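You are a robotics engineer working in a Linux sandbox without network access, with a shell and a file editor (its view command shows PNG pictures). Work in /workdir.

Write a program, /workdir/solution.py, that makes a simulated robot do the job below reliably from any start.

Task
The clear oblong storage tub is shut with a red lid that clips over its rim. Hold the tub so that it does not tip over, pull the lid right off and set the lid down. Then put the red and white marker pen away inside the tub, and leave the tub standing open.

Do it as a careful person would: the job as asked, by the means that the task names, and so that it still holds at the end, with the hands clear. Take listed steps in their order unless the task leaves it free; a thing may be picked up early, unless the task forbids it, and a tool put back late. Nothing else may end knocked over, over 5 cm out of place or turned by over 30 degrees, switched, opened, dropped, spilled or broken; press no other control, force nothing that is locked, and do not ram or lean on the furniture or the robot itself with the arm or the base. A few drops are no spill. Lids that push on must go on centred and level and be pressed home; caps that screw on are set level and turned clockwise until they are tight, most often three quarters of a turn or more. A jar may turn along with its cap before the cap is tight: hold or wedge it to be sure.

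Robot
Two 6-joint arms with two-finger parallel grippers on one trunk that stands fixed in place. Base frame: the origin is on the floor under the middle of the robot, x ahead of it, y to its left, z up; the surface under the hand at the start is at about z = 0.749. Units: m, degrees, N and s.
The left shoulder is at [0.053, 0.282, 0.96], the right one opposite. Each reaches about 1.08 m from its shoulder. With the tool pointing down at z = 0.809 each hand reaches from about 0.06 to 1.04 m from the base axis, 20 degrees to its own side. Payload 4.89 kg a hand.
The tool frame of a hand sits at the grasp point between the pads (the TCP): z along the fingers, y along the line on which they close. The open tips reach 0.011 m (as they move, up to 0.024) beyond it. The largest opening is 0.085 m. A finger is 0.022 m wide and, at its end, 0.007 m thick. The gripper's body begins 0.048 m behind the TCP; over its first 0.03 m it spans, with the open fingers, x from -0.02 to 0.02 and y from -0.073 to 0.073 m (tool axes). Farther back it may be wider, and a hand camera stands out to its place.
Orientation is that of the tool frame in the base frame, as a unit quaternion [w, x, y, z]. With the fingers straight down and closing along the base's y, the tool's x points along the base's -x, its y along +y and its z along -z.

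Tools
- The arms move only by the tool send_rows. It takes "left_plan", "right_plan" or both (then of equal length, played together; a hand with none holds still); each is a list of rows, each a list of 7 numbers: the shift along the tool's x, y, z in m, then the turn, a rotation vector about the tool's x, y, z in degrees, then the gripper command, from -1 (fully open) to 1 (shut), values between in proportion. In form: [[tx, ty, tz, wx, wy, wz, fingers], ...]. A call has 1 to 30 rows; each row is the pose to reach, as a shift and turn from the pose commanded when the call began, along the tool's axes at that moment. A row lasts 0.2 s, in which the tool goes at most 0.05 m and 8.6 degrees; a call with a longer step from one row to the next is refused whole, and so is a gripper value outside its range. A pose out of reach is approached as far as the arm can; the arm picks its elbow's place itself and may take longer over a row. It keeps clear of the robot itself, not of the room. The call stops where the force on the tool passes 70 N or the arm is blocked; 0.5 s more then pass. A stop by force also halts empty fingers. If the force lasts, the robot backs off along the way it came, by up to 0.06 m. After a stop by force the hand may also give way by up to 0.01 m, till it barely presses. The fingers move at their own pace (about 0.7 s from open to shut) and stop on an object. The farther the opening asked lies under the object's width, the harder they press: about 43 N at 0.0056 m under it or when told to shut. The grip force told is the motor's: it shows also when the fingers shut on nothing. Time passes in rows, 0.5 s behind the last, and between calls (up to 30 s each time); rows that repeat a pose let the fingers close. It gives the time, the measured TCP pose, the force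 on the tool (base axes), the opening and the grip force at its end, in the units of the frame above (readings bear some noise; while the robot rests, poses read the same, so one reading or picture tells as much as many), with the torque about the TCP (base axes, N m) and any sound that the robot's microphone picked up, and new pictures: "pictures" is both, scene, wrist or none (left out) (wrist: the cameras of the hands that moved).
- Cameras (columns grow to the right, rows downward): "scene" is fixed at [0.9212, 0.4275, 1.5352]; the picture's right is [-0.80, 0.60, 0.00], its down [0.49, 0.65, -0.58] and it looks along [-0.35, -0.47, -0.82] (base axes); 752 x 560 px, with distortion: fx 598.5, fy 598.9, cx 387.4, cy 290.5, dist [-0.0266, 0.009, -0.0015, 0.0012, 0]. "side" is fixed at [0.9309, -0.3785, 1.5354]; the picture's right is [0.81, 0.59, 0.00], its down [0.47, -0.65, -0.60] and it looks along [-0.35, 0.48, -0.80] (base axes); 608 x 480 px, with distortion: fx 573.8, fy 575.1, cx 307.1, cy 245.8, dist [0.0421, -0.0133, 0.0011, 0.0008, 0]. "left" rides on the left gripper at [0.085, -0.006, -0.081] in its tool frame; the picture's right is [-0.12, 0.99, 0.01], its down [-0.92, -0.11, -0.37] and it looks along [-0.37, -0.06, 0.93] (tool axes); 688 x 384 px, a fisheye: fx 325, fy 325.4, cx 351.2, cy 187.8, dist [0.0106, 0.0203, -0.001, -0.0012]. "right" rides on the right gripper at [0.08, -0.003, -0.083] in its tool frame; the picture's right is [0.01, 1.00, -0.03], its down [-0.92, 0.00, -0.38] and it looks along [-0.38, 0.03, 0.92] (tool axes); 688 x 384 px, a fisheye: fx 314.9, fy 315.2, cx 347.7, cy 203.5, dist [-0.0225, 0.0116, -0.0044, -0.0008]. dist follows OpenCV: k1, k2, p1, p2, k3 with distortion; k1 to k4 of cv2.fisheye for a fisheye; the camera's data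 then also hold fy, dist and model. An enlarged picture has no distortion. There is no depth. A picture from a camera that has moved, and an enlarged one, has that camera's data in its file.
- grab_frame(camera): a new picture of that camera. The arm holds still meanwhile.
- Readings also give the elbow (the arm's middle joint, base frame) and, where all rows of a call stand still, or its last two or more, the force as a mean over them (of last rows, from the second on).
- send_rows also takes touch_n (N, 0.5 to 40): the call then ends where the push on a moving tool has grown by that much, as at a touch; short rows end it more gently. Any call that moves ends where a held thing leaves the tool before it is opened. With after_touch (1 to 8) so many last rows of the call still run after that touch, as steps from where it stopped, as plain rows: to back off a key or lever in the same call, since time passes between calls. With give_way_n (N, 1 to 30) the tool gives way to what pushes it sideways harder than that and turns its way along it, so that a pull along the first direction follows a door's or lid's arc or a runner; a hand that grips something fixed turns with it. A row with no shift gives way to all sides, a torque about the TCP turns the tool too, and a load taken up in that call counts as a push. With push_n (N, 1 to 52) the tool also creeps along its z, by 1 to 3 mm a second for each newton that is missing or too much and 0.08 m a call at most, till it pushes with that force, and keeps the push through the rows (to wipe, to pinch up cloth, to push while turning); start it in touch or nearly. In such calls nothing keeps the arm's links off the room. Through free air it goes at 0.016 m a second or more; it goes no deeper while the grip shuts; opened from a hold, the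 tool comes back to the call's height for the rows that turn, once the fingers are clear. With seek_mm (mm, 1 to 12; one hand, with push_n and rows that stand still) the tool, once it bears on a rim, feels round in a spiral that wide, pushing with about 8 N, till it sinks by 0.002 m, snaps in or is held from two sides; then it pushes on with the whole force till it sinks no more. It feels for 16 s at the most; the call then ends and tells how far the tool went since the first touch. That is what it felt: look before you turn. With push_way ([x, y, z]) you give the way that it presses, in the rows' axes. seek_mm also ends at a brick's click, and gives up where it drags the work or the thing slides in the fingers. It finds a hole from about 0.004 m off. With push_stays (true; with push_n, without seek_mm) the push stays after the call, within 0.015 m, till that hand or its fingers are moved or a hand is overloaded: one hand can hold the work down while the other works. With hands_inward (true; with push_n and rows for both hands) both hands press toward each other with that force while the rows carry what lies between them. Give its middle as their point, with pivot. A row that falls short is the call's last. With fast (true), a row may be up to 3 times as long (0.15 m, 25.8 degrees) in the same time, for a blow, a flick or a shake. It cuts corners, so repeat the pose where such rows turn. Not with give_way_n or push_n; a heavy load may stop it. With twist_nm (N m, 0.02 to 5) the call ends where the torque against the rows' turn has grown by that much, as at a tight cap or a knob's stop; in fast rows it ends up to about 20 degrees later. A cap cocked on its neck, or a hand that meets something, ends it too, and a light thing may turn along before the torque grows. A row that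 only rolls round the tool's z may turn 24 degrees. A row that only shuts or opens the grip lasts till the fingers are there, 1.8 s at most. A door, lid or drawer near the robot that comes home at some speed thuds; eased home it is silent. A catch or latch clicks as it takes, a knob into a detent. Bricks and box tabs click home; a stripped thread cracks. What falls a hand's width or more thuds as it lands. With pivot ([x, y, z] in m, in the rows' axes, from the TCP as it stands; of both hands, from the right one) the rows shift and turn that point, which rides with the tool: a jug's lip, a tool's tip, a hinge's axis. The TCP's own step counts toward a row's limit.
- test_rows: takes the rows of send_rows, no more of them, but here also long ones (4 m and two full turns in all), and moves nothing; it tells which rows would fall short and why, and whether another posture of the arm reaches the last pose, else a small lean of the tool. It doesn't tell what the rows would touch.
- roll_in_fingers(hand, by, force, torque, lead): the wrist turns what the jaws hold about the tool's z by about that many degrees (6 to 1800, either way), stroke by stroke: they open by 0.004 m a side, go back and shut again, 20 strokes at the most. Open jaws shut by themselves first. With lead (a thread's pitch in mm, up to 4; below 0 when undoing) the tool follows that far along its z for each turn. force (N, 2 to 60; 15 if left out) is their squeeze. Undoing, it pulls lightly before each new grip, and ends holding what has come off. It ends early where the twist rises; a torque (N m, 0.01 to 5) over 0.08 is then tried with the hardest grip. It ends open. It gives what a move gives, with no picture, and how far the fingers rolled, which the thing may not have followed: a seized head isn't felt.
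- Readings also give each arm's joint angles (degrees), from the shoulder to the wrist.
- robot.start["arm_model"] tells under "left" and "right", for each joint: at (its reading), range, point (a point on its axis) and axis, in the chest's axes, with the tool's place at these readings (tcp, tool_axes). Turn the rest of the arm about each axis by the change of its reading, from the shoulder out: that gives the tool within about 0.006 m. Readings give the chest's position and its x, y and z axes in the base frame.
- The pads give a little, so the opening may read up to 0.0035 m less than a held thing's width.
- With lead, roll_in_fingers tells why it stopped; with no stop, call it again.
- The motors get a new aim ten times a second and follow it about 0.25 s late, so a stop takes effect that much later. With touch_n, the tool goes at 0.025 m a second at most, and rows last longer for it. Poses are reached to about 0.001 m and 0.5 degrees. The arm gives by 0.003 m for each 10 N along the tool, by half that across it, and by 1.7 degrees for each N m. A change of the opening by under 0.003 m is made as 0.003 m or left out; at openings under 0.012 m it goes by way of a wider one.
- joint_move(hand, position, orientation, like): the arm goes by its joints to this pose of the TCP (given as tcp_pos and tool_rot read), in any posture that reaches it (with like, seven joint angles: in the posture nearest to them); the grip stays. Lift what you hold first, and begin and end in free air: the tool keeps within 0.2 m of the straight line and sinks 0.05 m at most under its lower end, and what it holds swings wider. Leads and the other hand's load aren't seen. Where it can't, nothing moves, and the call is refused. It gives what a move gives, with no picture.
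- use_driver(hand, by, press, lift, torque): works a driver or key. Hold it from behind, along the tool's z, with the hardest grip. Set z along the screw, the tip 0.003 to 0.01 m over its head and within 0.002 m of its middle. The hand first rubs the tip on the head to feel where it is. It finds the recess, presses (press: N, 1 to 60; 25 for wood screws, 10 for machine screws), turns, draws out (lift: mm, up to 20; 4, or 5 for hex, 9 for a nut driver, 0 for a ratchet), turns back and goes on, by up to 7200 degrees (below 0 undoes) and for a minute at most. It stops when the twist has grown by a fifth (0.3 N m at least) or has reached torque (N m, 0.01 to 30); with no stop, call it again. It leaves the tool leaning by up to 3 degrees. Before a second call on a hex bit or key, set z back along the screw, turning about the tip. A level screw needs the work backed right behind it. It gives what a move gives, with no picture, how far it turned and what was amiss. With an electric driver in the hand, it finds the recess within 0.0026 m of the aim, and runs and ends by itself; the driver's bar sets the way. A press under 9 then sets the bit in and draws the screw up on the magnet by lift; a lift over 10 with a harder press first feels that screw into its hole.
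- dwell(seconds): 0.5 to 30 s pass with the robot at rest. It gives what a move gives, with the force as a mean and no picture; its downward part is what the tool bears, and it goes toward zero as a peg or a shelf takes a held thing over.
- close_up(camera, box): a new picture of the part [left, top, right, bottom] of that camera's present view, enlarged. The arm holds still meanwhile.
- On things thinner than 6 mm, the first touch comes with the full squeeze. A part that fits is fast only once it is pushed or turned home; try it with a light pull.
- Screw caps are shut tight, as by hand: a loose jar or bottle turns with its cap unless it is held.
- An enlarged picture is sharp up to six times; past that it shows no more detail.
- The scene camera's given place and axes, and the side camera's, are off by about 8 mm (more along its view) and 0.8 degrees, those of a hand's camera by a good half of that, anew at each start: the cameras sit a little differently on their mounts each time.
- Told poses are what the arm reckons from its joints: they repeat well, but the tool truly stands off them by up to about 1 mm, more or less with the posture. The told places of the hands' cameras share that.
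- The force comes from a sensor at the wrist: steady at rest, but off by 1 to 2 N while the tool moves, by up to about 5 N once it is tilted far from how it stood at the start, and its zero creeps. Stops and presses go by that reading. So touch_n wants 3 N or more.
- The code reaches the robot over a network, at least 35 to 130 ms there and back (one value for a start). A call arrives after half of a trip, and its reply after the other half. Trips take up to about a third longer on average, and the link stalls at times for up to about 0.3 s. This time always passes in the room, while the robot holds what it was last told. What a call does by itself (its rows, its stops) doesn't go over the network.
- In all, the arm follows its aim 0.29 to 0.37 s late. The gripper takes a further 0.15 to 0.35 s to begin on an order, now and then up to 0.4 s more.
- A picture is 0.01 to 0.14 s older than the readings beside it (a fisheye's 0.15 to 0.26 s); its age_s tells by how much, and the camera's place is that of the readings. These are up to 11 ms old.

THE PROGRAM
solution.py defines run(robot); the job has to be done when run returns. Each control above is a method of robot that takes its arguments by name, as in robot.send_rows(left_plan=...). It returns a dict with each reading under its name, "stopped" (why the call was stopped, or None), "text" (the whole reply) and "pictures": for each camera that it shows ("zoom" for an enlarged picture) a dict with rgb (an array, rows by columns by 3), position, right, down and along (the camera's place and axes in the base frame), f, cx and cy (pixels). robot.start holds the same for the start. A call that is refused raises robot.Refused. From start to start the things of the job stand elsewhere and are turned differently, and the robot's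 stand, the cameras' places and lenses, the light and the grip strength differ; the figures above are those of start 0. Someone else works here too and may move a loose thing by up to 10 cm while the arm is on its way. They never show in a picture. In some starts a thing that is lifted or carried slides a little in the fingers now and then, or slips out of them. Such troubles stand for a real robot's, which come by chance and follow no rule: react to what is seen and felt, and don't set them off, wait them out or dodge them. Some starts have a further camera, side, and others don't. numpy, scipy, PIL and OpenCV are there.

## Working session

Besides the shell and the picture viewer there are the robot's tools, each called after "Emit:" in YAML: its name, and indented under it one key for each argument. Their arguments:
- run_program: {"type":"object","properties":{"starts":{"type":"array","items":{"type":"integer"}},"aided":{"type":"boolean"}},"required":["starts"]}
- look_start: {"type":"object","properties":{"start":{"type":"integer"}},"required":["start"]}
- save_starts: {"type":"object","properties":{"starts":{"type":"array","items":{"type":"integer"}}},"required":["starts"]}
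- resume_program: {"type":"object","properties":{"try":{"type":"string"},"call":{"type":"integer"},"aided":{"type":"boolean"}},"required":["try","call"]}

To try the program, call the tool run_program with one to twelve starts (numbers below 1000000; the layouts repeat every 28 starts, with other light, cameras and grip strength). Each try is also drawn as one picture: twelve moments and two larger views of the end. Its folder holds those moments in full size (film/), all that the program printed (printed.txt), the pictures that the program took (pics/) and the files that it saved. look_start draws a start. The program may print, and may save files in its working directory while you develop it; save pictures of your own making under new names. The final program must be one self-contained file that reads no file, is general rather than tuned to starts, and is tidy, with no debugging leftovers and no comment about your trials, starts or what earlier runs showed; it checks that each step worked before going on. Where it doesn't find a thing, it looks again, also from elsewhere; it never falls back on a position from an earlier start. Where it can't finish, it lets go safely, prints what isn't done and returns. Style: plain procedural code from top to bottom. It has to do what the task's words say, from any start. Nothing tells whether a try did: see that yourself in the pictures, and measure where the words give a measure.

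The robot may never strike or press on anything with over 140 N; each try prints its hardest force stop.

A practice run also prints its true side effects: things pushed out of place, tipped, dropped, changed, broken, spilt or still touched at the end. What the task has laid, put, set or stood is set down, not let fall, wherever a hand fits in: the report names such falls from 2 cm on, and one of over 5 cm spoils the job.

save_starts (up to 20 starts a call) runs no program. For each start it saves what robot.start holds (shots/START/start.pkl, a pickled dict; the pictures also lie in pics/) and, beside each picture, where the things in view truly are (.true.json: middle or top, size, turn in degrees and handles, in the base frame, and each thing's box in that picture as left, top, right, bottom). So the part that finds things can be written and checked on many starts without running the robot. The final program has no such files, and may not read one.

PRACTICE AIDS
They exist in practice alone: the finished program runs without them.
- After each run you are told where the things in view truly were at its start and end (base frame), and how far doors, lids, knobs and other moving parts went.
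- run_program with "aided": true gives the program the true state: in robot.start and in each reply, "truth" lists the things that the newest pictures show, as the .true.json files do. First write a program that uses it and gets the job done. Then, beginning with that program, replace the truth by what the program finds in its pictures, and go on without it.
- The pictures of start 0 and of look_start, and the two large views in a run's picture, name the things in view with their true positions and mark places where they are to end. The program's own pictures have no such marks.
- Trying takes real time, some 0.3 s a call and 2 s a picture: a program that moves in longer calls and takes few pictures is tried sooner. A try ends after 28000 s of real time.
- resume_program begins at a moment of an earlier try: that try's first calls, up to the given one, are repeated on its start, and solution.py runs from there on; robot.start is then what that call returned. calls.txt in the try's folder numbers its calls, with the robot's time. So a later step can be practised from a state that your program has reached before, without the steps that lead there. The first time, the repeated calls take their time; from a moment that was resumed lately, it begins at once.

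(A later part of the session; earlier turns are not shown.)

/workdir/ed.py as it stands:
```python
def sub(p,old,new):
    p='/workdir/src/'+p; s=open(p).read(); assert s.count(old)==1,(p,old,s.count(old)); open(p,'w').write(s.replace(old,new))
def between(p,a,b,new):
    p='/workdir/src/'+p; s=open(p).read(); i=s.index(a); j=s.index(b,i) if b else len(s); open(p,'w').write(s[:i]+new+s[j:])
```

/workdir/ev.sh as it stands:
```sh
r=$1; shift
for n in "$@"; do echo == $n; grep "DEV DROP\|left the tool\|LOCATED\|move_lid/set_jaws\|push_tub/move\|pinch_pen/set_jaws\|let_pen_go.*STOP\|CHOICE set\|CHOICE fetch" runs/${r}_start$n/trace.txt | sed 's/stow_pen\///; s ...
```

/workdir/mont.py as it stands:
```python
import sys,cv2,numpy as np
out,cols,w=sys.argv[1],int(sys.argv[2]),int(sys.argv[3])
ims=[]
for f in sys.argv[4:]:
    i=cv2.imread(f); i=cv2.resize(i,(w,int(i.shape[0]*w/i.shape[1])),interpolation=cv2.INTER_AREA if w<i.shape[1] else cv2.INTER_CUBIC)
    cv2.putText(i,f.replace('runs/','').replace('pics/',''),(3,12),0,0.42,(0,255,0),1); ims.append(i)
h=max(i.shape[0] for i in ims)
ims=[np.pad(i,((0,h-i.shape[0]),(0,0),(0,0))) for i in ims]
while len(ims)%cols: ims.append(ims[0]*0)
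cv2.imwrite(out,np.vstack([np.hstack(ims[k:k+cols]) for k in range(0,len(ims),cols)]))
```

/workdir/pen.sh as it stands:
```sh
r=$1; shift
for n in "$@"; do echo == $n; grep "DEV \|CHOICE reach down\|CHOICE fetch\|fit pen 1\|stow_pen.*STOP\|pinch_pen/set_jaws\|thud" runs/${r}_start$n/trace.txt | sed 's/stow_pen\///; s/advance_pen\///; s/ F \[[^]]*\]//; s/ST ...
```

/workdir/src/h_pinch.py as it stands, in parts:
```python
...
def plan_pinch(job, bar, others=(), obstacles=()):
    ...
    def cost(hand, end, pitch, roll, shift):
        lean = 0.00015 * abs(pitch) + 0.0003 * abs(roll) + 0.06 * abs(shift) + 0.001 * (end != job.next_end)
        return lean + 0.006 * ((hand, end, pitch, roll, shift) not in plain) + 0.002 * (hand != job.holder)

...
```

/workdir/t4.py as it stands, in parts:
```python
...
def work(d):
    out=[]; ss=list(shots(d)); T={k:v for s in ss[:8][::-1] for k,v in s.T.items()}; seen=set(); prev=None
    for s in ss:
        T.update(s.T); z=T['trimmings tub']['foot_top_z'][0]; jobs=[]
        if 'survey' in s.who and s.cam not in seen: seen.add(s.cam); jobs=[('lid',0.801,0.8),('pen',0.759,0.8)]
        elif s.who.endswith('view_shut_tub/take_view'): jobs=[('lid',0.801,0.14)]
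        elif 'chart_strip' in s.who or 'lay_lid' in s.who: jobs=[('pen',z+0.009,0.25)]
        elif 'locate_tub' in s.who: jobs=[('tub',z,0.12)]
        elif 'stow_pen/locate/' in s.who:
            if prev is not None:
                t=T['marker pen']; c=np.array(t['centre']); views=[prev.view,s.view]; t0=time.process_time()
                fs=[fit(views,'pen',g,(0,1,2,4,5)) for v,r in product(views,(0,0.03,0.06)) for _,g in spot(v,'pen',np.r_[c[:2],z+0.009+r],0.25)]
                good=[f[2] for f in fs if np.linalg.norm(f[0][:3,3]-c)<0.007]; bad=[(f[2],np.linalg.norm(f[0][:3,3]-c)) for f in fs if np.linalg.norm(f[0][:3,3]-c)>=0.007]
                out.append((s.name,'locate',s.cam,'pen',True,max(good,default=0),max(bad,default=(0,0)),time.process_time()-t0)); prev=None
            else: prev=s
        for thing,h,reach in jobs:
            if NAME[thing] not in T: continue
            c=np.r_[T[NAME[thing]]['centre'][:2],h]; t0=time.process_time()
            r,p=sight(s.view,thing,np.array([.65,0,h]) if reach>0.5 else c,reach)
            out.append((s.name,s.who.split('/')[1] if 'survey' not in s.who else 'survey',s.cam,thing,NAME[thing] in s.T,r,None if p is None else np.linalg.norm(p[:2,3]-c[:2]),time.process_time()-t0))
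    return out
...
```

Emit:
run_program:
  starts: [17,45,73]
  aided: true

```text
start 17: the program ran to its end; ended at 198 s after 101 calls; force stops 0; side effects: none; picture: runs/030_start17/film.png
truly, at the start (base frame, m): trimmings tub middle [0.856, 0.075, 0.771], turned -53.0 degrees; marker pen middle [0.851, -0.132, 0.75], turned 20.0 degrees; small spray bottle trigger middle [0.777, -0.295, 0.921], turned to -0.0 degrees (shut 0.0, open 20.0); small spray bottle middle [0.797, -0.319, 0.853], turned -49.0 degrees; hand vacuum power button middle [0.487, -0.531, 0.893], slid to -0.0 (shut 0.0, open 0.002); box lid middle [0.891, -0.244, 0.833], turned -138.0 degrees; hand vacuum middle [0.559, -0.496, 0.817], turned -154.0 degrees
truly, at the end (base frame, m): trimmings tub middle [0.858, 0.076, 0.771], turned -53.0 degrees; marker pen middle [0.858, 0.076, 0.753], turned 127.0 degrees; hand vacuum power button middle [0.487, -0.531, 0.893], slid to -0.0 (shut 0.0, open 0.002); hand vacuum middle [0.559, -0.496, 0.817], turned -154.0 degrees; small spray bottle trigger middle [0.777, -0.295, 0.921], turned to -0.0 degrees (shut 0.0, open 20.0)
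truly, parts that move: small spray bottle trigger turns from 0 (shut) to 20 (open) degrees: -0 at the start, -0 to -0 on the way, -0 at the end; hand vacuum power button slides from 0 (shut) to 2 (open) mm: -0 at the start, -0 to -0 on the way, -0 at the end; kitchen scale tare button slides from 0 (shut) to 2 (open) mm: -0 at the start, -0 to -0 on the way, -0 at the end; top pedestal drawer slides from 0 (shut) to 455 (open) mm: 0 at the start, 0 to 0 on the way, 0 at the end; ink pad lid turns from 0 (shut) to 178 (open) degrees: -0 at the start, -0 to -0 on the way, -0 at the end
The lid lies on the table, and the pen is inside the open tub.

start 45: the program ran to its end; ended at 285 s after 143 calls; force stops 0; side effects: none; picture: runs/030_start45/film.png
truly, at the start (base frame, m): trimmings tub middle [0.856, 0.075, 0.771], turned -53.0 degrees; marker pen middle [0.851, -0.132, 0.75], turned 20.0 degrees; small spray bottle trigger middle [0.777, -0.295, 0.921], turned to -0.0 degrees (shut 0.0, open 20.0); small spray bottle middle [0.797, -0.319, 0.853], turned -49.0 degrees; hand vacuum power button middle [0.487, -0.531, 0.893], slid to -0.0 (shut 0.0, open 0.002); box lid middle [0.891, -0.244, 0.833], turned -138.0 degrees; hand vacuum middle [0.559, -0.496, 0.817], turned -154.0 degrees; gift box middle [0.891, -0.244, 0.787], turned -138.0 degrees; kitchen scale tare button middle [0.754, -0.501, 0.76], slid to -0.0 (shut 0.0, open 0.002)
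truly, at the end (base frame, m): trimmings tub middle [0.856, 0.074, 0.771], turned -53.0 degrees; marker pen middle [0.857, 0.073, 0.753], turned 127.0 degrees; hand vacuum power button middle [0.487, -0.531, 0.893], slid to -0.0 (shut 0.0, open 0.002); hand vacuum middle [0.559, -0.496, 0.817], turned -154.0 degrees; small spray bottle trigger middle [0.777, -0.295, 0.921], turned to -0.0 degrees (shut 0.0, open 20.0)
truly, parts that move: small spray bottle trigger turns from 0 (shut) to 20 (open) degrees: -0 at the start, -0 to -0 on the way, -0 at the end; hand vacuum power button slides from 0 (shut) to 2 (open) mm: -0 at the start, -0 to -0 on the way, -0 at the end; kitchen scale tare button slides from 0 (shut) to 2 (open) mm: -0 at the start, -0 to -0 on the way, -0 at the end; top pedestal drawer slides from 0 (shut) to 455 (open) mm: 0 at the start, 0 to 0 on the way, 0 at the end
The lid lies on the table, and the pen is inside the open tub.

start 73: the program ran to its end; ended at 322 s after 164 calls; force stops 0; side effects: none; picture: runs/030_start73/film.png
truly, at the start (base frame, m): trimmings tub middle [0.856, 0.075, 0.771], turned -53.0 degrees; marker pen middle [0.851, -0.132, 0.75], turned 20.0 degrees; small spray bottle trigger middle [0.777, -0.295, 0.921], turned to -0.0 degrees (shut 0.0, open 20.0); small spray bottle middle [0.797, -0.319, 0.853], turned -49.0 degrees; hand vacuum power button middle [0.487, -0.531, 0.893], slid to -0.0 (shut 0.0, open 0.002); hand vacuum middle [0.559, -0.496, 0.817], turned -154.0 degrees; box lid middle [0.891, -0.244, 0.833], turned -138.0 degrees; lid middle [0.856, 0.075, 0.8], turned -53.0 degrees; kitchen scale tare button middle [0.754, -0.501, 0.76], slid to -0.0 (shut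 0.0, open 0.002); gift box middle [0.891, -0.244, 0.787], turned -138.0 degrees; ink pad lid middle [0.686, -0.6, 0.756], turned to -0.0 degrees (shut 0.0, open 178.0); ink pad middle [0.688, -0.601, 0.748], turned -138.0 degrees; kitchen scale middle [0.851, -0.535, 0.75], turned -142.0 degrees; sequin dish middle [0.942, -0.383, 0.764], turned -149.0 degrees
truly, at the end (base frame, m): trimmings tub middle [0.856, 0.075, 0.771], turned -53.0 degrees; marker pen middle [0.857, 0.072, 0.753], turned -52.0 degrees; hand vacuum power button middle [0.487, -0.531, 0.893], slid to -0.0 (shut 0.0, open 0.002); hand vacuum middle [0.559, -0.496, 0.817], turned -154.0 degrees; small spray bottle trigger middle [0.777, -0.295, 0.921], turned to -0.0 degrees (shut 0.0, open 20.0)
truly, parts that move: small spray bottle trigger turns from 0 (shut) to 20 (open) degrees: -0 at the start, -0 to -0 on the way, -0 at the end; hand vacuum power button slides from 0 (shut) to 2 (open) mm: -0 at the start, -0 to -0 on the way, -0 at the end; kitchen scale tare button slides from 0 (shut) to 2 (open) mm: -0 at the start, -0 to -0 on the way, -0 at the end; ink pad lid turns from 0 (shut) to 178 (open) degrees: -0 at the start, -0 to -0 on the way, -0 at the end; top pedestal drawer slides from 0 (shut) to 455 (open) mm: 0 at the start, 0 to 0 on the way, 0 at the end
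The lid lies on the table, and the pen is inside the open tub.
```

```bash
cd /workdir && sh pen.sh 030 17 45 73; grep -h "LOCATED" runs/030_start73/trace.txt | cut -c1-130
```

```text
== 17
     CHOICE  ['left', 1.0, -40.0, 0.0, -0.05] room 0.024 0.4s
     fit pen 1 [ 0.8508 -0.1305  0.7499] yaw 19.6 pitch 0.0 share 0.88  | true [0.851, -0.132, 0.75] 20.0 
     fit pen 1 [ 0.8504 -0.1306  0.7499] yaw 19.7 pitch 0.0 share 0.93  | true [0.851, -0.132, 0.75] 20.0 
63 pinch_pen/set_jaws l t 121.2 [0.7902, -0.1521, 0.7667] w 0.0168  
     CHOICE fetch the pen [0.48, -30.0] room 0.020 1.2s
64 bring_pen_nearer/move l t 126.1 [0.7211, -0.0755, 0.8428] w 0.0 STOP stopped in row 16 (left hand): the held thing left the too
     CHOICE  ['left', 1.0, 0.0, 0.0, 0.0] room 0.036 0.0s
     fit pen 1 [ 0.75   -0.0307  0.7499] yaw 1.3 pitch 0.0 share 0.85  | true [0.75, -0.03, 0.749] 2.0 
     fit pen 1 [ 0.7501 -0.0307  0.7499] yaw 1.3 pitch 0.0 share 0.78  | true [0.75, -0.03, 0.749] 2.0 
82 pinch_pen/set_jaws l t 156.1 [0.7504, -0.0312, 0.7652] w 0.0164  
87 put_pen_in/let_pen_go/move l t 174.6 [0.8567, 0.0759, 0.7792] w 0.0164 TOUCH 20
== 45
     CHOICE  ['left', 1.0, -10.0, -15.0, -0.025] room 0.022 0.3s
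     fit pen 1 [ 0.85   -0.1308  0.7492] yaw 19.7 pitch 0.0 share 0.91  | true [0.851, -0.132, 0.75] 20.0 
     fit pen 1 [ 0.8501 -0.1309  0.7492] yaw 19.6 pitch 0.0 share 0.92  | true [0.851, -0.132, 0.75] 20.0 
62 pinch_pen/set_jaws l t 123.3 [0.8211, -0.135, 0.7704] w 0.0168  
     CHOICE fetch the pen [0.12, 90.0] room 0.006 1.0s
     CHOICE  ['left', 1.0, 0.0, 0.0, 0.0] room 0.023 0.0s
     fit pen 1 [ 0.7799 -0.0215  0.7492] yaw 109.8 pitch 0.0 share 0.93  | true [0.781, -0.022, 0.75] 110.0 
     fit pen 1 [ 0.7805 -0.0214  0.7492] yaw 109.9 pitch 0.0 share 0.94  | true [0.781, -0.022, 0.75] 110.0 
85 pinch_pen/set_jaws l t 172.7 [0.7795, -0.0216, 0.7646] w 0.0164  
86 put_pen_in/move l t 176.3 [0.7987, 0.0015, 0.8433] w 0.0 STOP stopped in row 15 (left hand): the held thing left the tool; the 
     CHOICE  ['left', 1.0, 0.0, -15.0, 0.05] room 0.015 0.7s
     fit pen 1 [0.7981 0.0013 0.7492] yaw 132.2 pitch 0.0 share 0.96  | true [0.8, 0.001, 0.749] 133.0 
     fit pen 1 [0.7983 0.0017 0.7492] yaw 132.3 pitch 0.0 share 0.96  | true [0.8, 0.001, 0.749] 133.0 
104 pinch_pen/set_jaws l t 205.4 [0.7603, 0.0346, 0.7686] w 0.0181  
     CHOICE fetch the pen [0.12, 0.0] room 0.019 0.0s
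     CHOICE  ['left', 1.0, 0.0, 0.0, 0.0] room 0.022 0.0s
     fit pen 1 [ 0.7807 -0.0229  0.7492] yaw 132.3 pitch 0.0 share 0.95  | true [0.782, -0.023, 0.749] 133.0 
     fit pen 1 [ 0.7809 -0.0227  0.7492] yaw 132.3 pitch 0.0 share 0.94  | true [0.782, -0.023, 0.749] 133.0 
125 pinch_pen/set_jaws l t 247.8 [0.7806, -0.023, 0.7647] w 0.0164  
129 put_pen_in/let_pen_go/move l t 261.9 [0.8569, 0.0725, 0.7787] w 0.0164 TOUCH 20
== 73
     CHOICE  ['left', 1.0, -40.0, 0.0, -0.05] room 0.021 0.4s
     fit pen 1 [ 0.851  -0.1312  0.7499] yaw 19.5 pitch 0.0 share 0.90  | true [0.851, -0.132, 0.75] 20.0 
     fit pen 1 [ 0.8506 -0.1313  0.7499] yaw 19.5 pitch 0.0 share 0.83  | true [0.851, -0.132, 0.75] 20.0 
71 pinch_pen/set_jaws l t 138.6 [0.7906, -0.1525, 0.7677] w 0.0168  
     CHOICE fetch the pen [0.48, -30.0] room 0.017 1.4s
72 bring_pen_nearer/move l t 141.9 [0.7721, -0.1321, 0.8077] w 0.0 STOP stopped in row 6 (left hand): the held thing left the tool
     CHOICE  ['left', 1.0, -20.0, -8.0, -0.05] room 0.026 0.4s
     fit pen 1 [ 0.8368 -0.1338  0.7499] yaw 28.6 pitch 0.0 share 0.00  | true [0.922, -0.079, 0.75] 18.0 
     CHOICE  ['left', -1.0, 20.0, 15.0, -0.05] room 0.023 0.5s
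     fit pen 1 [ 0.9194 -0.0784  0.7499] yaw 18.1 pitch 0.0 share 0.82  | true [0.922, -0.079, 0.75] 18.0 
     fit pen 1 [ 0.9187 -0.0786  0.7499] yaw 17.9 pitch 0.0 share 0.81  | true [0.922, -0.079, 0.75] 18.0 
105 pinch_pen/set_jaws l t 201.2 [0.8625, -0.0904, 0.7718] w 0.0168  
     CHOICE fetch the pen [0.12, -60.0] room 0.012 0.5s
106 bring_pen_nearer/move l t 203.2 [0.858, -0.0857, 0.8223] w 0.0 STOP stopped in row 5 (left hand): the held thing left the tool
     CHOICE  ['left', -1.0, 20.0, 15.0, -0.05] room 0.018 0.7s
     fit pen 1 [ 0.9188 -0.0885  0.7499] yaw 17.6 pitch 0.0 share 0.82  | true [0.921, -0.089, 0.749] 18.0 
     fit pen 1 [ 0.9183 -0.089   0.7499] yaw 17.4 pitch 0.0 share 0.73  | true [0.921, -0.089, 0.749] 18.0 
124 pinch_pen/set_jaws l t 236.6 [0.8614, -0.1006, 0.7716] w 0.0168  
     CHOICE fetch the pen [0.12, -60.0] room 0.012 0.5s
127 bring_pen_nearer/let_pen_go/move l t 252.0 [0.7431, 0.0205, 0.7717] w 0.0168 TOUCH 4
     CHOICE  ['left', -1.0, 0.0, 0.0, 0.0] room 0.022 0.0s
     fit pen 1 [ 0.7834 -0.0254  0.7499] yaw -42.7 pitch 0.0 share 0.87  | true [0.783, -0.025, 0.749] -43.0 
     fit pen 1 [ 0.7828 -0.0248  0.7499] yaw -42.8 pitch 0.0 share 0.84  | true [0.783, -0.025, 0.749] -43.0 
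146 pinch_pen/set_jaws l t 284.2 [0.7836, -0.0251, 0.7654] w 0.0163  
150 put_pen_in/let_pen_go/move l t 298.8 [0.8579, 0.0723, 0.7791] w 0.0163 TOUCH 21
     LOCATED lid [ 0.6748 -0.145   0.7461] yaw 100.9 pitch -3.7 tilt 4 | true [0.675, -0.144, 0.754] -79.0 tilt 3 z [0.741, 0.768]
     LOCATED pen [ 0.85   -0.1318  0.7501] yaw 19.7 pitch 1.4 tilt 1 | true [0.851, -0.132, 0.75] 20.0 tilt 0 z [0.741, 0.759]
     LOCATED pen [ 0.8442 -0.1334  0.7508] yaw 17.4 pitch 1.1 tilt 1 | true [0.845, -0.134, 0.75] 18.0 tilt 0 z [0.741, 0.759]
     LOCATED pen [ 0.9211 -0.0779  0.7501] yaw 18.1 pitch 1.2 tilt 1 | true [0.922, -0.079, 0.75] 18.0 tilt 0 z [0.741, 0.759]
     LOCATED pen [ 0.9207 -0.0879  0.7507] yaw 17.5 pitch 0.3 tilt 0 | true [0.921, -0.089, 0.749] 18.0 tilt 54 z [0.735, 0.762]
     LOCATED pen [ 0.7835 -0.0263  0.7501] yaw -42.8 pitch -1.0 tilt 1 | true [0.783, -0.025, 0.749] -43.0 tilt 54 z [0.735, 0.762
     LOCATED pen [0.8587 0.0704 0.754 ] yaw -52.2 pitch -0.7 tilt 1 | true [0.857, 0.072, 0.753] -52.0 tilt 54 z [0.739, 0.766]
```

```bash
cd /workdir && python - <<'E'
from ed import *
sub('h_pinch.py','0.0003 * abs(roll)','0.00003 * roll ** 2')
E
cat src/[a-y]_*.py > solution.py; awk 'length>120' solution.py; python -c "import solution"; cp solution.py v2.py; rm -rf src_v2; cp -r src src_v2
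```

```text
(no output)
```

Emit:
run_program:
  starts: [18,19,20,21,22]

```text
start 18: the program ran to its end; ended at 167 s after 84 calls; force stops 0; side effects: none; picture: runs/031_start18/film.png
truly, at the start (base frame, m): trimmings tub middle [0.854, 0.123, 0.79], turned -34.0 degrees; marker pen middle [0.546, -0.183, 0.769], turned -173.0 degrees; small spray bottle trigger middle [0.735, -0.286, 0.94], turned to -0.0 degrees (shut 0.0, open 20.0); small spray bottle middle [0.757, -0.308, 0.872], turned -45.0 degrees; hand vacuum power button middle [0.545, -0.551, 0.912], slid to -0.0 (shut 0.0, open 0.002); box lid middle [0.886, -0.233, 0.857], turned -143.0 degrees; lid middle [0.854, 0.123, 0.819], turned -34.0 degrees
truly, at the end (base frame, m): trimmings tub middle [0.853, 0.122, 0.79], turned -34.0 degrees; marker pen middle [0.855, 0.121, 0.773], turned 147.0 degrees; hand vacuum power button middle [0.545, -0.551, 0.912], slid to -0.0 (shut 0.0, open 0.002); hand vacuum middle [0.602, -0.495, 0.836], turned -135.0 degrees; small spray bottle trigger middle [0.735, -0.286, 0.94], turned to -0.0 degrees (shut 0.0, open 20.0)
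truly, parts that move: small spray bottle trigger turns from 0 (shut) to 20 (open) degrees: -0 at the start, -0 to -0 on the way, -0 at the end; hand vacuum power button slides from 0 (shut) to 2 (open) mm: -0 at the start, -0 to -0 on the way, -0 at the end; kitchen scale tare button slides from 0 (shut) to 2 (open) mm: -0 at the start, -0 to -0 on the way, -0 at the end; ink pad lid turns from 0 (shut) to 178 (open) degrees: -0 at the start, -0 to -0 on the way, -0 at the end; top pedestal drawer slides from 0 (shut) to 455 (open) mm: 0 at the start, 0 to 0 on the way, 0 at the end
The lid lies on the table, and the pen is inside the open tub.

start 19: the program ran to its end; ended at 319 s after 166 calls; force stops 0; side effects: none; picture: runs/031_start19/film.png
truly, at the start (base frame, m): trimmings tub middle [0.874, 0.037, 0.77], turned -52.0 degrees; marker pen middle [0.761, -0.053, 0.749], turned 148.0 degrees; small spray bottle trigger middle [0.721, -0.278, 0.92], turned to -0.0 degrees (shut 0.0, open 20.0); small spray bottle middle [0.732, -0.306, 0.852], turned -70.0 degrees; hand vacuum power button middle [0.513, -0.57, 0.892], slid to -0.0 (shut 0.0, open 0.002); hand vacuum middle [0.569, -0.512, 0.816], turned -134.0 degrees; lid middle [0.874, 0.037, 0.799], turned -52.0 degrees; box lid middle [0.87, -0.249, 0.836], turned -110.0 degrees; gift box middle [0.87, -0.249, 0.788], turned -110.0 degrees; kitchen scale tare button middle [0.751, -0.523, 0.759], slid to -0.0 (shut 0.0, open 0.002)
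truly, at the end (base frame, m): trimmings tub middle [0.875, 0.036, 0.77], turned -52.0 degrees; marker pen middle [0.875, 0.035, 0.754], turned 129.0 degrees; hand vacuum power button middle [0.513, -0.57, 0.892], slid to -0.0 (shut 0.0, open 0.002); hand vacuum middle [0.569, -0.512, 0.816], turned -134.0 degrees; small spray bottle trigger middle [0.721, -0.278, 0.92], turned to -0.0 degrees (shut 0.0, open 20.0)
truly, parts that move: small spray bottle trigger turns from 0 (shut) to 20 (open) degrees: -0 at the start, -0 to -0 on the way, -0 at the end; hand vacuum power button slides from 0 (shut) to 2 (open) mm: -0 at the start, -0 to -0 on the way, -0 at the end; kitchen scale tare button slides from 0 (shut) to 2 (open) mm: -0 at the start, -0 to -0 on the way, -0 at the end; top pedestal drawer slides from 0 (shut) to 455 (open) mm: 0 at the start, 0 to 0 on the way, 0 at the end
The lid lies on the table, and the pen is inside the open tub.

start 20: the program ran to its end; ended at 202 s after 98 calls; force stops 0; side effects: none; picture: runs/031_start20/film.png
truly, at the start (base frame, m): trimmings tub middle [0.87, 0.08, 0.789], turned -66.0 degrees; marker pen middle [0.588, -0.135, 0.767], turned -69.0 degrees; small spray bottle trigger middle [0.746, -0.285, 0.939], turned to -0.0 degrees (shut 0.0, open 20.0); small spray bottle middle [0.761, -0.312, 0.871], turned -62.0 degrees; box lid middle [0.871, -0.199, 0.851], turned -110.0 degrees; hand vacuum power button middle [0.52, -0.545, 0.91], slid to -0.0 (shut 0.0, open 0.002); gift box middle [0.871, -0.199, 0.805], turned -110.0 degrees; hand vacuum middle [0.581, -0.493, 0.834], turned -140.0 degrees
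truly, at the end (base frame, m): trimmings tub middle [0.869, 0.079, 0.789], turned -66.0 degrees; marker pen middle [0.869, 0.077, 0.772], turned -66.0 degrees; hand vacuum power button middle [0.52, -0.545, 0.91], slid to -0.0 (shut 0.0, open 0.002); hand vacuum middle [0.581, -0.493, 0.834], turned -140.0 degrees; lid middle [0.512, -0.305, 0.772], turned -140.0 degrees; small spray bottle trigger middle [0.746, -0.285, 0.939], turned to -0.0 degrees (shut 0.0, open 20.0)
truly, parts that move: small spray bottle trigger turns from 0 (shut) to 20 (open) degrees: -0 at the start, -0 to -0 on the way, -0 at the end; hand vacuum power button slides from 0 (shut) to 2 (open) mm: -0 at the start, -0 to -0 on the way, -0 at the end; top pedestal drawer slides from 0 (shut) to 455 (open) mm: 0 at the start, 0 to 0 on the way, 0 at the end; kitchen scale tare button slides from 0 (shut) to 2 (open) mm: -0 at the start, -0 to -0 on the way, -0 at the end; ink pad lid turns from 0 (shut) to 178 (open) degrees: -0 at the start, -0 to -0 on the way, -0 at the end
The lid lies on the table, and the pen is inside the open tub.

start 21: the program ran to its end; ended at 178 s after 83 calls; force stops 0; side effects: none; picture: runs/031_start21/film.png
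truly, at the start (base frame, m): trimmings tub middle [0.85, 0.185, 0.778], turned -54.0 degrees; marker pen middle [0.743, -0.159, 0.757], turned -146.0 degrees; small spray bottle trigger middle [0.783, -0.239, 0.928], turned to -0.0 degrees (shut 0.0, open 20.0); lid middle [0.85, 0.185, 0.807], turned -54.0 degrees; small spray bottle middle [0.812, -0.25, 0.86], turned -20.0 degrees; hand vacuum power button middle [0.606, -0.489, 0.9], slid to -0.0 (shut 0.0, open 0.002); hand vacuum middle [0.628, -0.411, 0.824], turned -106.0 degrees; box lid middle [0.935, -0.098, 0.838], turned -164.0 degrees; kitchen scale tare button middle [0.822, -0.392, 0.767], slid to -0.0 (shut 0.0, open 0.002)
truly, at the end (base frame, m): trimmings tub middle [0.849, 0.185, 0.778], turned -53.0 degrees; marker pen middle [0.847, 0.181, 0.761], turned -53.0 degrees; hand vacuum power button middle [0.606, -0.489, 0.9], slid to -0.0 (shut 0.0, open 0.002); hand vacuum middle [0.628, -0.411, 0.824], turned -106.0 degrees
truly, parts that move: small spray bottle trigger turns from 0 (shut) to 20 (open) degrees: -0 at the start, -0 to -0 on the way, -0 at the end; hand vacuum power button slides from 0 (shut) to 2 (open) mm: -0 at the start, -0 to -0 on the way, -0 at the end; kitchen scale tare button slides from 0 (shut) to 2 (open) mm: -0 at the start, -0 to -0 on the way, -0 at the end; top pedestal drawer slides from 0 (shut) to 455 (open) mm: 0 at the start, 0 to 0 on the way, 0 at the end
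The lid lies on the table, and the pen is inside the open tub.

start 22: the program ran to its end; ended at 208 s after 103 calls; force stops 0; side effects: none; picture: runs/031_start22/film.png
truly, at the start (base frame, m): trimmings tub middle [0.889, 0.055, 0.782], turned -51.0 degrees; marker pen middle [0.821, -0.125, 0.761], turned -175.0 degrees; small spray bottle trigger middle [0.761, -0.318, 0.932], turned to -0.0 degrees (shut 0.0, open 20.0); small spray bottle middle [0.791, -0.321, 0.865], turned -6.0 degrees; hand vacuum power button middle [0.557, -0.579, 0.904], slid to -0.0 (shut 0.0, open 0.002); hand vacuum middle [0.595, -0.508, 0.828], turned -118.0 degrees; box lid middle [0.93, -0.283, 0.844], turned -163.0 degrees; kitchen scale tare button middle [0.792, -0.512, 0.771], slid to -0.0 (shut 0.0, open 0.002); gift box middle [0.93, -0.283, 0.798], turned -163.0 degrees; ink pad lid middle [0.731, -0.629, 0.768], turned to -0.0 degrees (shut 0.0, open 178.0); ink pad middle [0.731, -0.631, 0.759], turned -163.0 degrees; kitchen scale middle [0.888, -0.546, 0.761], turned -142.0 degrees; sequin dish middle [0.989, -0.414, 0.775], turned -148.0 degrees
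truly, at the end (base frame, m): trimmings tub middle [0.89, 0.055, 0.783], turned -51.0 degrees; marker pen middle [0.891, 0.056, 0.765], turned 129.0 degrees; hand vacuum power button middle [0.557, -0.579, 0.904], slid to -0.0 (shut 0.0, open 0.002); hand vacuum middle [0.595, -0.508, 0.828], turned -118.0 degrees; small spray bottle trigger middle [0.761, -0.318, 0.932], turned to -0.0 degrees (shut 0.0, open 20.0)
truly, parts that move: small spray bottle trigger turns from 0 (shut) to 20 (open) degrees: -0 at the start, -0 to -0 on the way, -0 at the end; hand vacuum power button slides from 0 (shut) to 2 (open) mm: -0 at the start, -0 to -0 on the way, -0 at the end; kitchen scale tare button slides from 0 (shut) to 2 (open) mm: -0 at the start, -0 to -0 on the way, -0 at the end; ink pad lid turns from 0 (shut) to 178 (open) degrees: -0 at the start, -0 to -0 on the way, -0 at the end; top pedestal drawer slides from 0 (shut) to 455 (open) mm: 0 at the start, 0 to 0 on the way, 0 at the end
The lid lies on the table, and the pen is inside the open tub.
```

View /workdir/runs/031_start19/film.png

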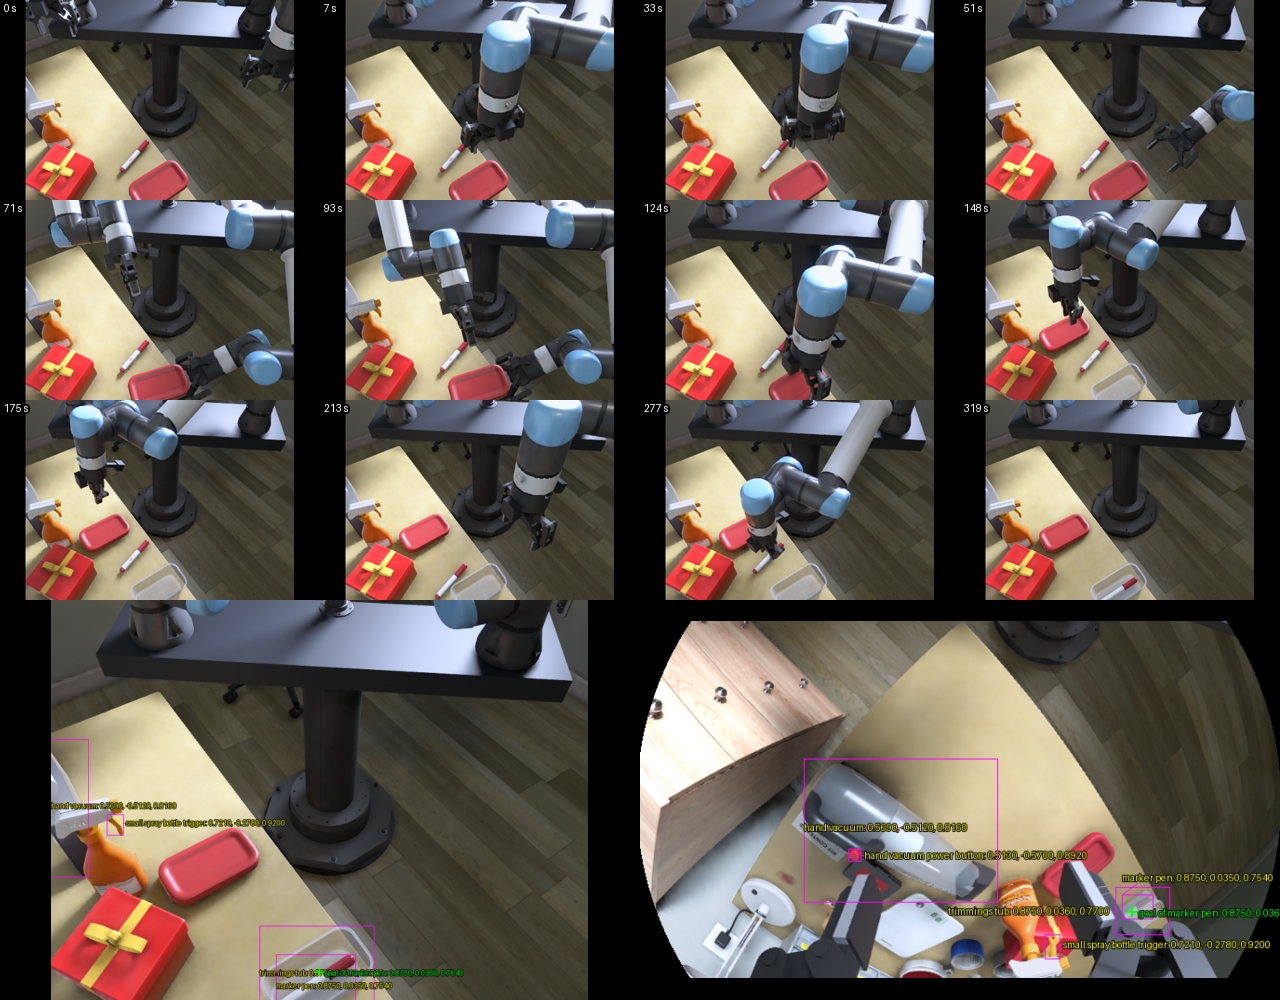

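```bash
cd /workdir && for n in 19 20 22; do echo == $n; awk '{printf "%s:%s%s ", $1, int($2), substr($4,1,1)}' runs/031_start$n/calls.txt | cut -d' ' -f40-; ls runs/031_start$n/pics | grep png | sed 's/.png//' | tr '\n' ' '; echo; done
```

```text
== 19
40:64d 41:64g 42:67s 43:70j 44:71d 45:74s 46:78s 47:80s 48:82s 49:85s 50:88s 51:90s 52:92s 53:95j 54:96d 55:96g 56:98j 57:99d 58:102s 59:103s 60:107s 61:109s 62:112j 63:113d 64:113g 65:116j 66:117d 67:117g 68:124j 69:125d 70:127s 71:131s 72:133s 73:139s 74:143s 75:145s 76:148s 77:150s 78:152j 79:153d 80:153g 81:156j 82:157d 83:157g 84:163j 85:164d 86:167s 87:170s 88:172s 89:175s 90:177s 91:179j 92:180d 93:180g 94:182j 95:184d 96:184g 97:189j 98:190d 99:190g 100:192j 101:193d 102:193g 103:196j 104:197d 105:197g 106:202j 107:203d 108:205s 109:205g 110:208s 111:210s 112:211j 113:213d 114:213g 115:215j 116:216d 117:216g 118:219j 119:220d 120:220g 121:228j 122:229d 123:232s 124:232g 125:235s 126:236g 127:237s 128:243s 129:248s 130:250s 131:253s 132:255s 133:260j 134:261d 135:261g 136:264j 137:265d 138:265g 139:268j 140:269d 141:269g 142:273j 143:274d 144:276s 145:276g 146:280s 147:280g 148:282s 149:288s 150:288g 151:292s 152:297s 153:299s 154:301s 155:303s 156:305j 157:306d 158:306g 159:308j 160:309d 161:309g 162:312j 163:313d 164:313g 165:318j 166:319d 
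000_left 000_right 000_scene 000_side 001_scene 002_side 003_scene 009_left 012_left 016_left 022_left 028_left 031_left 035_left 041_left 043_left 046_left 051_right 069_right 081_left 084_left 101_left 105_left 117_left 120_left 124_left 127_left 130_left 135_left 141_left 144_left 147_left 152_left 154_left 165_left 168_left 171_left 176_left 178_left 181_left 190_left 194_left 197_left 
== 20
40:87s 41:91j 42:92d 43:92g 44:94j 45:95d 46:97s 47:100s 48:102s 49:106j 50:107d 51:107g 52:110j 53:111d 54:111g 55:114j 56:115d 57:115g 58:123j 59:124d 60:126s 61:127g 62:129s 63:131s 64:136j 65:137d 66:137g 67:140j 68:141d 69:141g 70:144j 71:145d 72:145g 73:149j 74:150d 75:153s 76:153g 77:157s 78:157g 79:159s 80:166s 81:169s 82:169g 83:173s 84:178s 85:180s 86:183s 87:185s 88:187j 89:188d 90:188g 91:190j 92:191d 93:191g 94:194j 95:195d 96:196g 97:200j 98:201d 
000_left 000_right 000_scene 000_side 001_scene 002_scene 008_left 012_left 015_left 021_left 023_left 026_left 031_right 041_scene 042_side 056_right 066_left 070_left 073_left 078_left 085_left 088_left 092_left 097_left 099_left 104_left 114_left 117_left 120_left 
== 22
40:86s 41:89j 42:90d 43:90g 44:92j 45:94d 46:96s 47:98s 48:101s 49:103s 50:107j 51:108d 52:108g 53:111j 54:112d 55:112g 56:115j 57:116d 58:116g 59:121j 60:122d 61:125s 62:125g 63:129s 64:129g 65:131s 66:134s 67:136s 68:139s 69:141j 70:142d 71:142g 72:145j 73:146d 74:146g 75:149j 76:150d 77:150g 78:155j 79:156d 80:159s 81:159g 82:163s 83:163g 84:165s 85:172s 86:173s 87:173g 88:178s 89:183s 90:185s 91:189s 92:191s 93:193j 94:194d 95:194g 96:197j 97:199d 98:199g 99:202j 100:203d 101:203g 102:206j 103:208d 
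000_left 000_right 000_scene 000_side 001_scene 002_scene 008_left 012_left 015_left 021_left 023_left 026_left 031_right 042_scene 043_side 056_right 068_left 071_left 075_left 080_left 083_left 091_left 095_left 098_left 103_left 105_left 110_left 120_left 123_left 127_left 
```

```bash
cd /workdir && cat src/*.py > solution.py; d=runs/031_start19/pics; python mont.py m0.png 3 600 $d/009_left.png $d/012_left.png $d/016_left.png $d/069_right.png $d/081_left.png $d/084_left.png $d/101_left.png $d/105_left.png $d/120_left.png
```

```text
(no output)
```

View /workdir/m0.png

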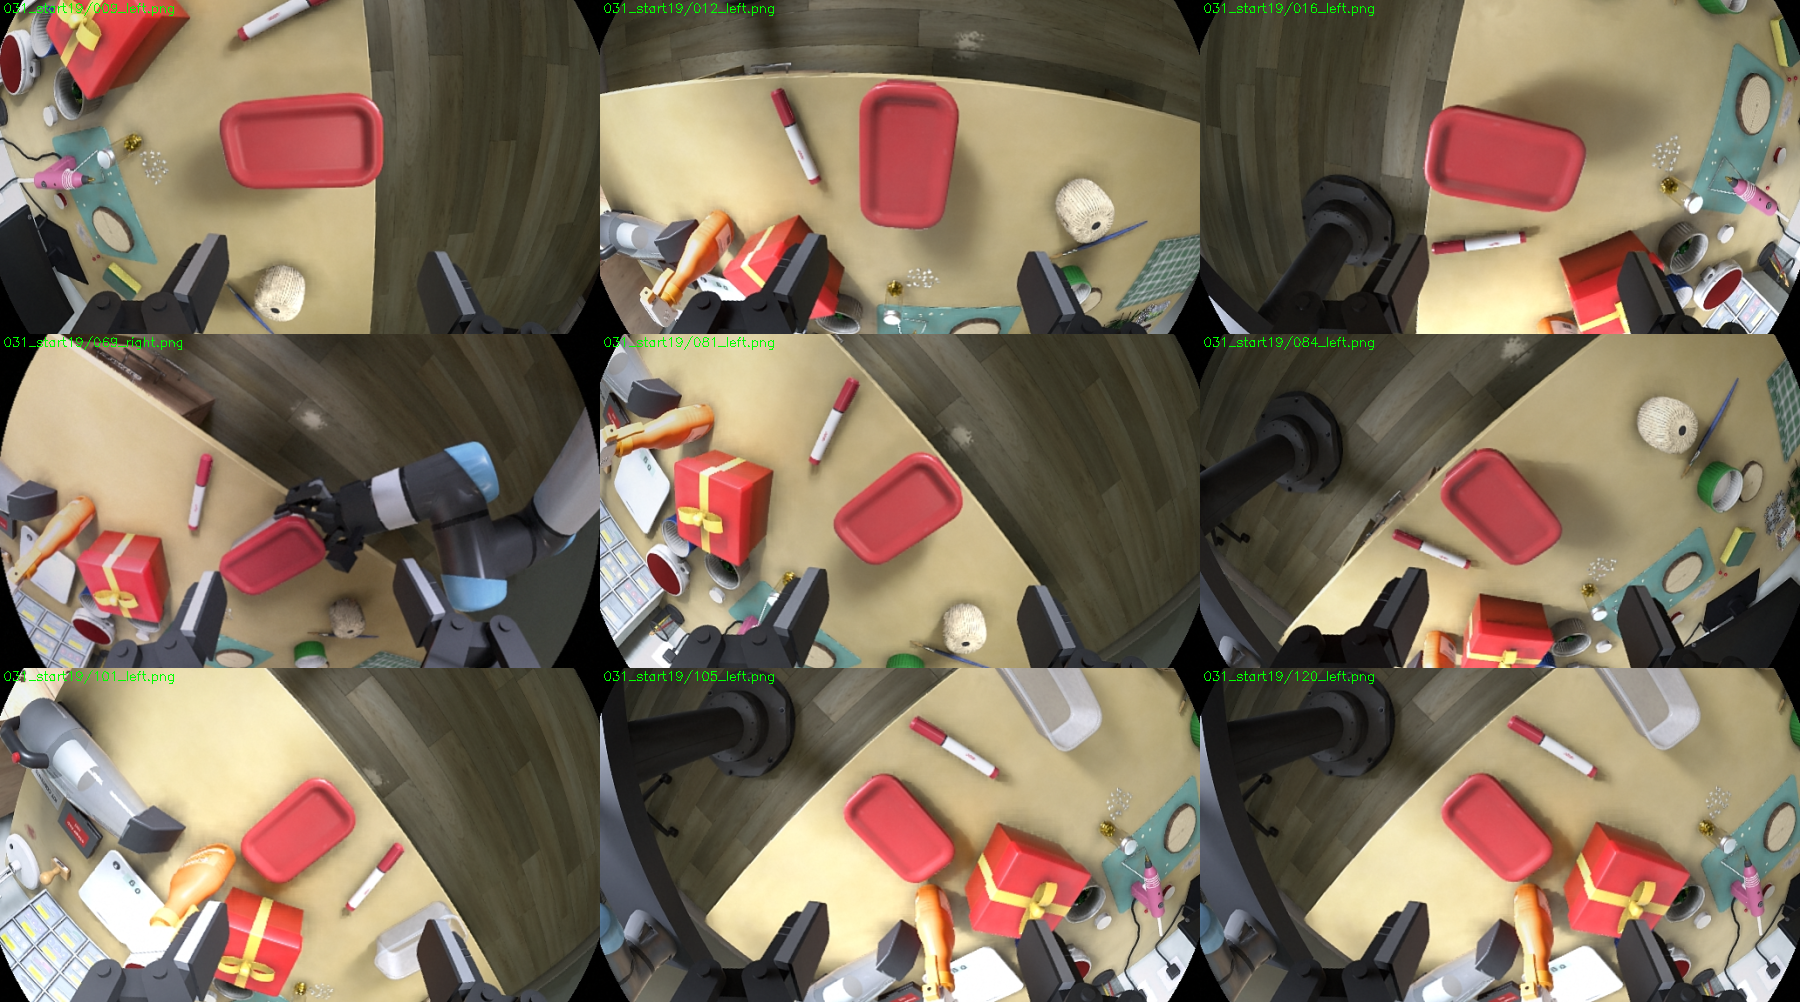

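Emit:
run_program:
  starts: [19]
  aided: true

```text
start 19: the program ran to its end; ended at 234 s after 131 calls; force stops 0; side effects: none; picture: runs/032_start19/film.png
truly, at the start (base frame, m): trimmings tub middle [0.874, 0.037, 0.77], turned -52.0 degrees; marker pen middle [0.761, -0.053, 0.749], turned 148.0 degrees; small spray bottle trigger middle [0.721, -0.278, 0.92], turned to -0.0 degrees (shut 0.0, open 20.0); small spray bottle middle [0.732, -0.306, 0.852], turned -70.0 degrees; hand vacuum power button middle [0.513, -0.57, 0.892], slid to -0.0 (shut 0.0, open 0.002); hand vacuum middle [0.569, -0.512, 0.816], turned -134.0 degrees; lid middle [0.874, 0.037, 0.799], turned -52.0 degrees; box lid middle [0.87, -0.249, 0.836], turned -110.0 degrees; gift box middle [0.87, -0.249, 0.788], turned -110.0 degrees; kitchen scale tare button middle [0.751, -0.523, 0.759], slid to -0.0 (shut 0.0, open 0.002)
truly, at the end (base frame, m): trimmings tub middle [0.875, 0.037, 0.77], turned -52.0 degrees; marker pen middle [0.875, 0.039, 0.753], turned 128.0 degrees; hand vacuum power button middle [0.513, -0.57, 0.892], slid to -0.0 (shut 0.0, open 0.002); hand vacuum middle [0.569, -0.512, 0.816], turned -134.0 degrees; small spray bottle trigger middle [0.721, -0.278, 0.92], turned to -0.0 degrees (shut 0.0, open 20.0)
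truly, parts that move: small spray bottle trigger turns from 0 (shut) to 20 (open) degrees: -0 at the start, -0 to -0 on the way, -0 at the end; hand vacuum power button slides from 0 (shut) to 2 (open) mm: -0 at the start, -0 to -0 on the way, -0 at the end; kitchen scale tare button slides from 0 (shut) to 2 (open) mm: -0 at the start, -0 to -0 on the way, -0 at the end; top pedestal drawer slides from 0 (shut) to 455 (open) mm: 0 at the start, 0 to 0 on the way, 0 at the end; glue gun power key slides from 0 (shut) to 2 (open) mm: -0 at the start, -0 to -0 on the way, -0 at the end
The lid lies on the table, and the pen is inside the open tub.
```

```bash
cd /workdir && grep -v "take_view\|swing_to" runs/032_start19/trace.txt | sed 's/stow_pen\///; s/set_lid_down\///; s/hold_tub\///; s/ t [0-9.]* / /; s/STOP stopped in row \([0-9]*\) ([a-z]* hand): the force on the tool changed.*/TOUCH \1/; s/tilt 0 z.*//' | cut -c1-175 | head -48
```

```text
DROPS []
     sight lid 0.69 [0.89   0.0351 0.801 ] yaw 127.9 pitch 0.0 | true [0.874, 0.037, 0.799] -52.0 
     sight lid 0.97 [0.8888 0.0482 0.801 ] yaw 129.0 pitch 0.0 | true [0.874, 0.037, 0.799] -52.0 
     sight pen 0.86 [ 0.778  -0.0519  0.759 ] yaw 147.3 pitch 0.0 | true [0.761, -0.053, 0.749] 148.0 
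     sight lid 0.93 [0.8669 0.0373 0.801 ] yaw 128.2 pitch 0.0 | true [0.874, 0.037, 0.799] -52.0 
     sight lid 0.96 [0.8703 0.0456 0.801 ] yaw 128.1 pitch 0.0 | true [0.874, 0.037, 0.799] -52.0 
     sight lid 0.95 [0.8781 0.0436 0.801 ] yaw 128.5 pitch 0.0 | true [0.874, 0.037, 0.799] -52.0 
     fit lid 3 [0.8749 0.0382 0.7853] yaw 128.3 pitch 0.0 share 0.97 [-0.0025 -0.0024  0.0084 -0.6085  0.3379  0.0222] | true [0.874, 0.037, 0.799] -52.0 
17 close_in_on_tub/move l [0.7851, 0.1521, 0.8152] F [-0.9, 0.7, -0.1] w 0.0853  
     fit lid 4 [0.8738 0.0383 0.7958] yaw -50.1 pitch 0.0 share 0.56 [-0.0113 -0.0025 -0.0008 -1.3427  1.7453 -1.336 ] | true [0.874, 0.037, 0.799] -52.0 
19 leave_tub/set_jaws l [0.7851, 0.1521, 0.8153] F [-0.8, 1.2, 0.0] w 0.0853  
20 leave_tub/travel/move l [0.7847, 0.1512, 0.9147] F [-1.0, 1.2, -0.4] w 0.0853  
     sight lid 1.00 [0.8745 0.0385 0.7853] yaw 128.5 pitch 0.0 | true [0.874, 0.037, 0.799] -52.0 
     sight lid 1.00 [0.875  0.0381 0.7853] yaw 128.2 pitch 0.0 | true [0.874, 0.037, 0.799] -52.0 
     sight lid 0.99 [0.8752 0.0381 0.7853] yaw 128.4 pitch 0.0 | true [0.874, 0.037, 0.799] -52.0 
     fit lid 3 [0.8746 0.0383 0.7879] yaw 128.4 pitch 0.0 share 0.99 [-0.0023 -0.0001  0.0057 -0.3531  0.2214 -0.0704] | true [0.874, 0.037, 0.799] -52.0 
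32 close_in_on_tub/move l [0.7843, 0.1517, 0.8182] F [-1.0, 1.3, 0.0] w 0.0853  
     fit lid 4 [0.8735 0.0383 0.7961] yaw -49.2 pitch 0.0 share 0.63 [-0.008  -0.0009 -0.0014 -1.0914  1.0567 -2.4867] | true [0.874, 0.037, 0.799] -52.0 
34 leave_tub/set_jaws l [0.7843, 0.1517, 0.8182] F [-1.0, 1.2, 0.1] w 0.0853  
35 leave_tub/travel/move l [0.7839, 0.152, 0.9177] F [-0.9, 1.2, 0.0] w 0.0853  
     sight lid 1.00 [0.8744 0.0384 0.7879] yaw 128.3 pitch 0.0 | true [0.874, 0.037, 0.799] -52.0 
     sight lid 1.00 [0.8745 0.0384 0.7879] yaw 128.2 pitch 0.0 | true [0.874, 0.037, 0.799] -52.0 
     sight lid 0.99 [0.8746 0.0382 0.7879] yaw 128.5 pitch 0.0 | true [0.874, 0.037, 0.799] -52.0 
     fit lid 3 [0.8743 0.0384 0.7904] yaw 128.3 pitch 0.0 share 0.99 [-0.0024 -0.      0.0034 -0.5143  0.1901  0.0007] | true [0.874, 0.037, 0.799] -52.0 
47 close_in_on_tub/move l [0.7852, 0.1522, 0.8209] F [-0.8, 1.3, 0.5] w 0.0853  
     fit lid 4 [0.8729 0.038  0.7959] yaw -49.5 pitch 0.0 share 0.91 [-0.0051 -0.0004 -0.0016 -0.9538  0.3456 -2.5932] | true [0.874, 0.037, 0.799] -52.0 
49 close_in_on_tub/move l [0.7909, 0.1327, 0.7662] F [-0.3, 1.0, -0.6] w 0.0853  
     fit lid 5 [0.8724 0.0374 0.7939] yaw -51.3 pitch 0.0 share 0.83 [-0.0054  0.0011 -0.0001 -0.4815  0.2581 -0.6857] | true [0.874, 0.037, 0.799] -52.0 
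51 close_in_on_tub/move l [0.8409, 0.0759, 0.7639] F [-0.5, 1.6, -0.5] w 0.0853  
     fit lid 6 [0.8724 0.0374 0.7936] yaw -51.8 pitch 0.0 share 0.84 [-0.0065  0.0012  0.0003 -0.4548  0.4605 -0.0904] | true [0.874, 0.037, 0.799] -52.0 
53 close_in_on_tub/set_jaws l [0.8407, 0.0761, 0.7642] F [-1.0, 1.6, -0.4] w 0.0777  
     sight pen 0.91 [ 0.7639 -0.0543  0.7516] yaw 148.0 pitch 0.0 | true [0.761, -0.053, 0.749] 148.0 
     edge [0.82   0.1005 0.7426] yaw -50.3 pitch 0.0 tub depth 0.082
     CHOICE reach the lid with the other hand [0.0, 0.0, -15.0] room 0.017 0.2s
57 pull_lid_off/slide_tub/travel/move l [0.8527, 0.0836, 0.7645] F [-0.3, 0.4, 5.3] w 0.0777  
60 pull_lid_off/travel/move r [0.7791, -0.0015, 0.8358] F [0.2, -0.4, 1.0] w 0.0357  
61 pull_lid_off/move r [0.8193, 0.0145, 0.8116] F [-0.5, -0.5, 0.5] w 0.0357  
62 pull_lid_off/set_jaws r [0.8191, 0.0143, 0.8101] F [-1.8, -0.9, 0.9] w 0.0204  
63 pull_lid_off/move r [0.8348, 0.0212, 0.8723] F [-0.2, -0.2, -0.5] w 0.0204  ['heard: pop']
     sight pen 0.57 None | true [0.761, -0.053, 0.749] 148.0 
     sight pen 0.57 None | true [0.761, -0.053, 0.749] 148.0 
     sight pen 0.57 None | true [0.761, -0.053, 0.749] 148.0 
     sight pen 0.57 None | true [0.761, -0.053, 0.749] 148.0 
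     CHOICE set the lid down [0.3, 0.12, -45.0] room 0.020 0.7s
68 lay_lid/move r [0.609, -0.1779, 0.8017] F [0.1, 0.4, -0.1] w 0.0204  
69 lay_lid/move r [0.6094, -0.1778, 0.7772] F [0.0, 0.3, 0.8] w 0.0204 TOUCH 16
70 withdraw_opener/unclamp/move r [0.614, -0.1784, 0.7841] F [0.0, -0.2, -0.3] w 0.0359  
71 withdraw_opener/unclamp/travel/move r [0.5746, -0.1747, 0.7846] F [0.6, -0.3, 0.3] w 0.0359  
```

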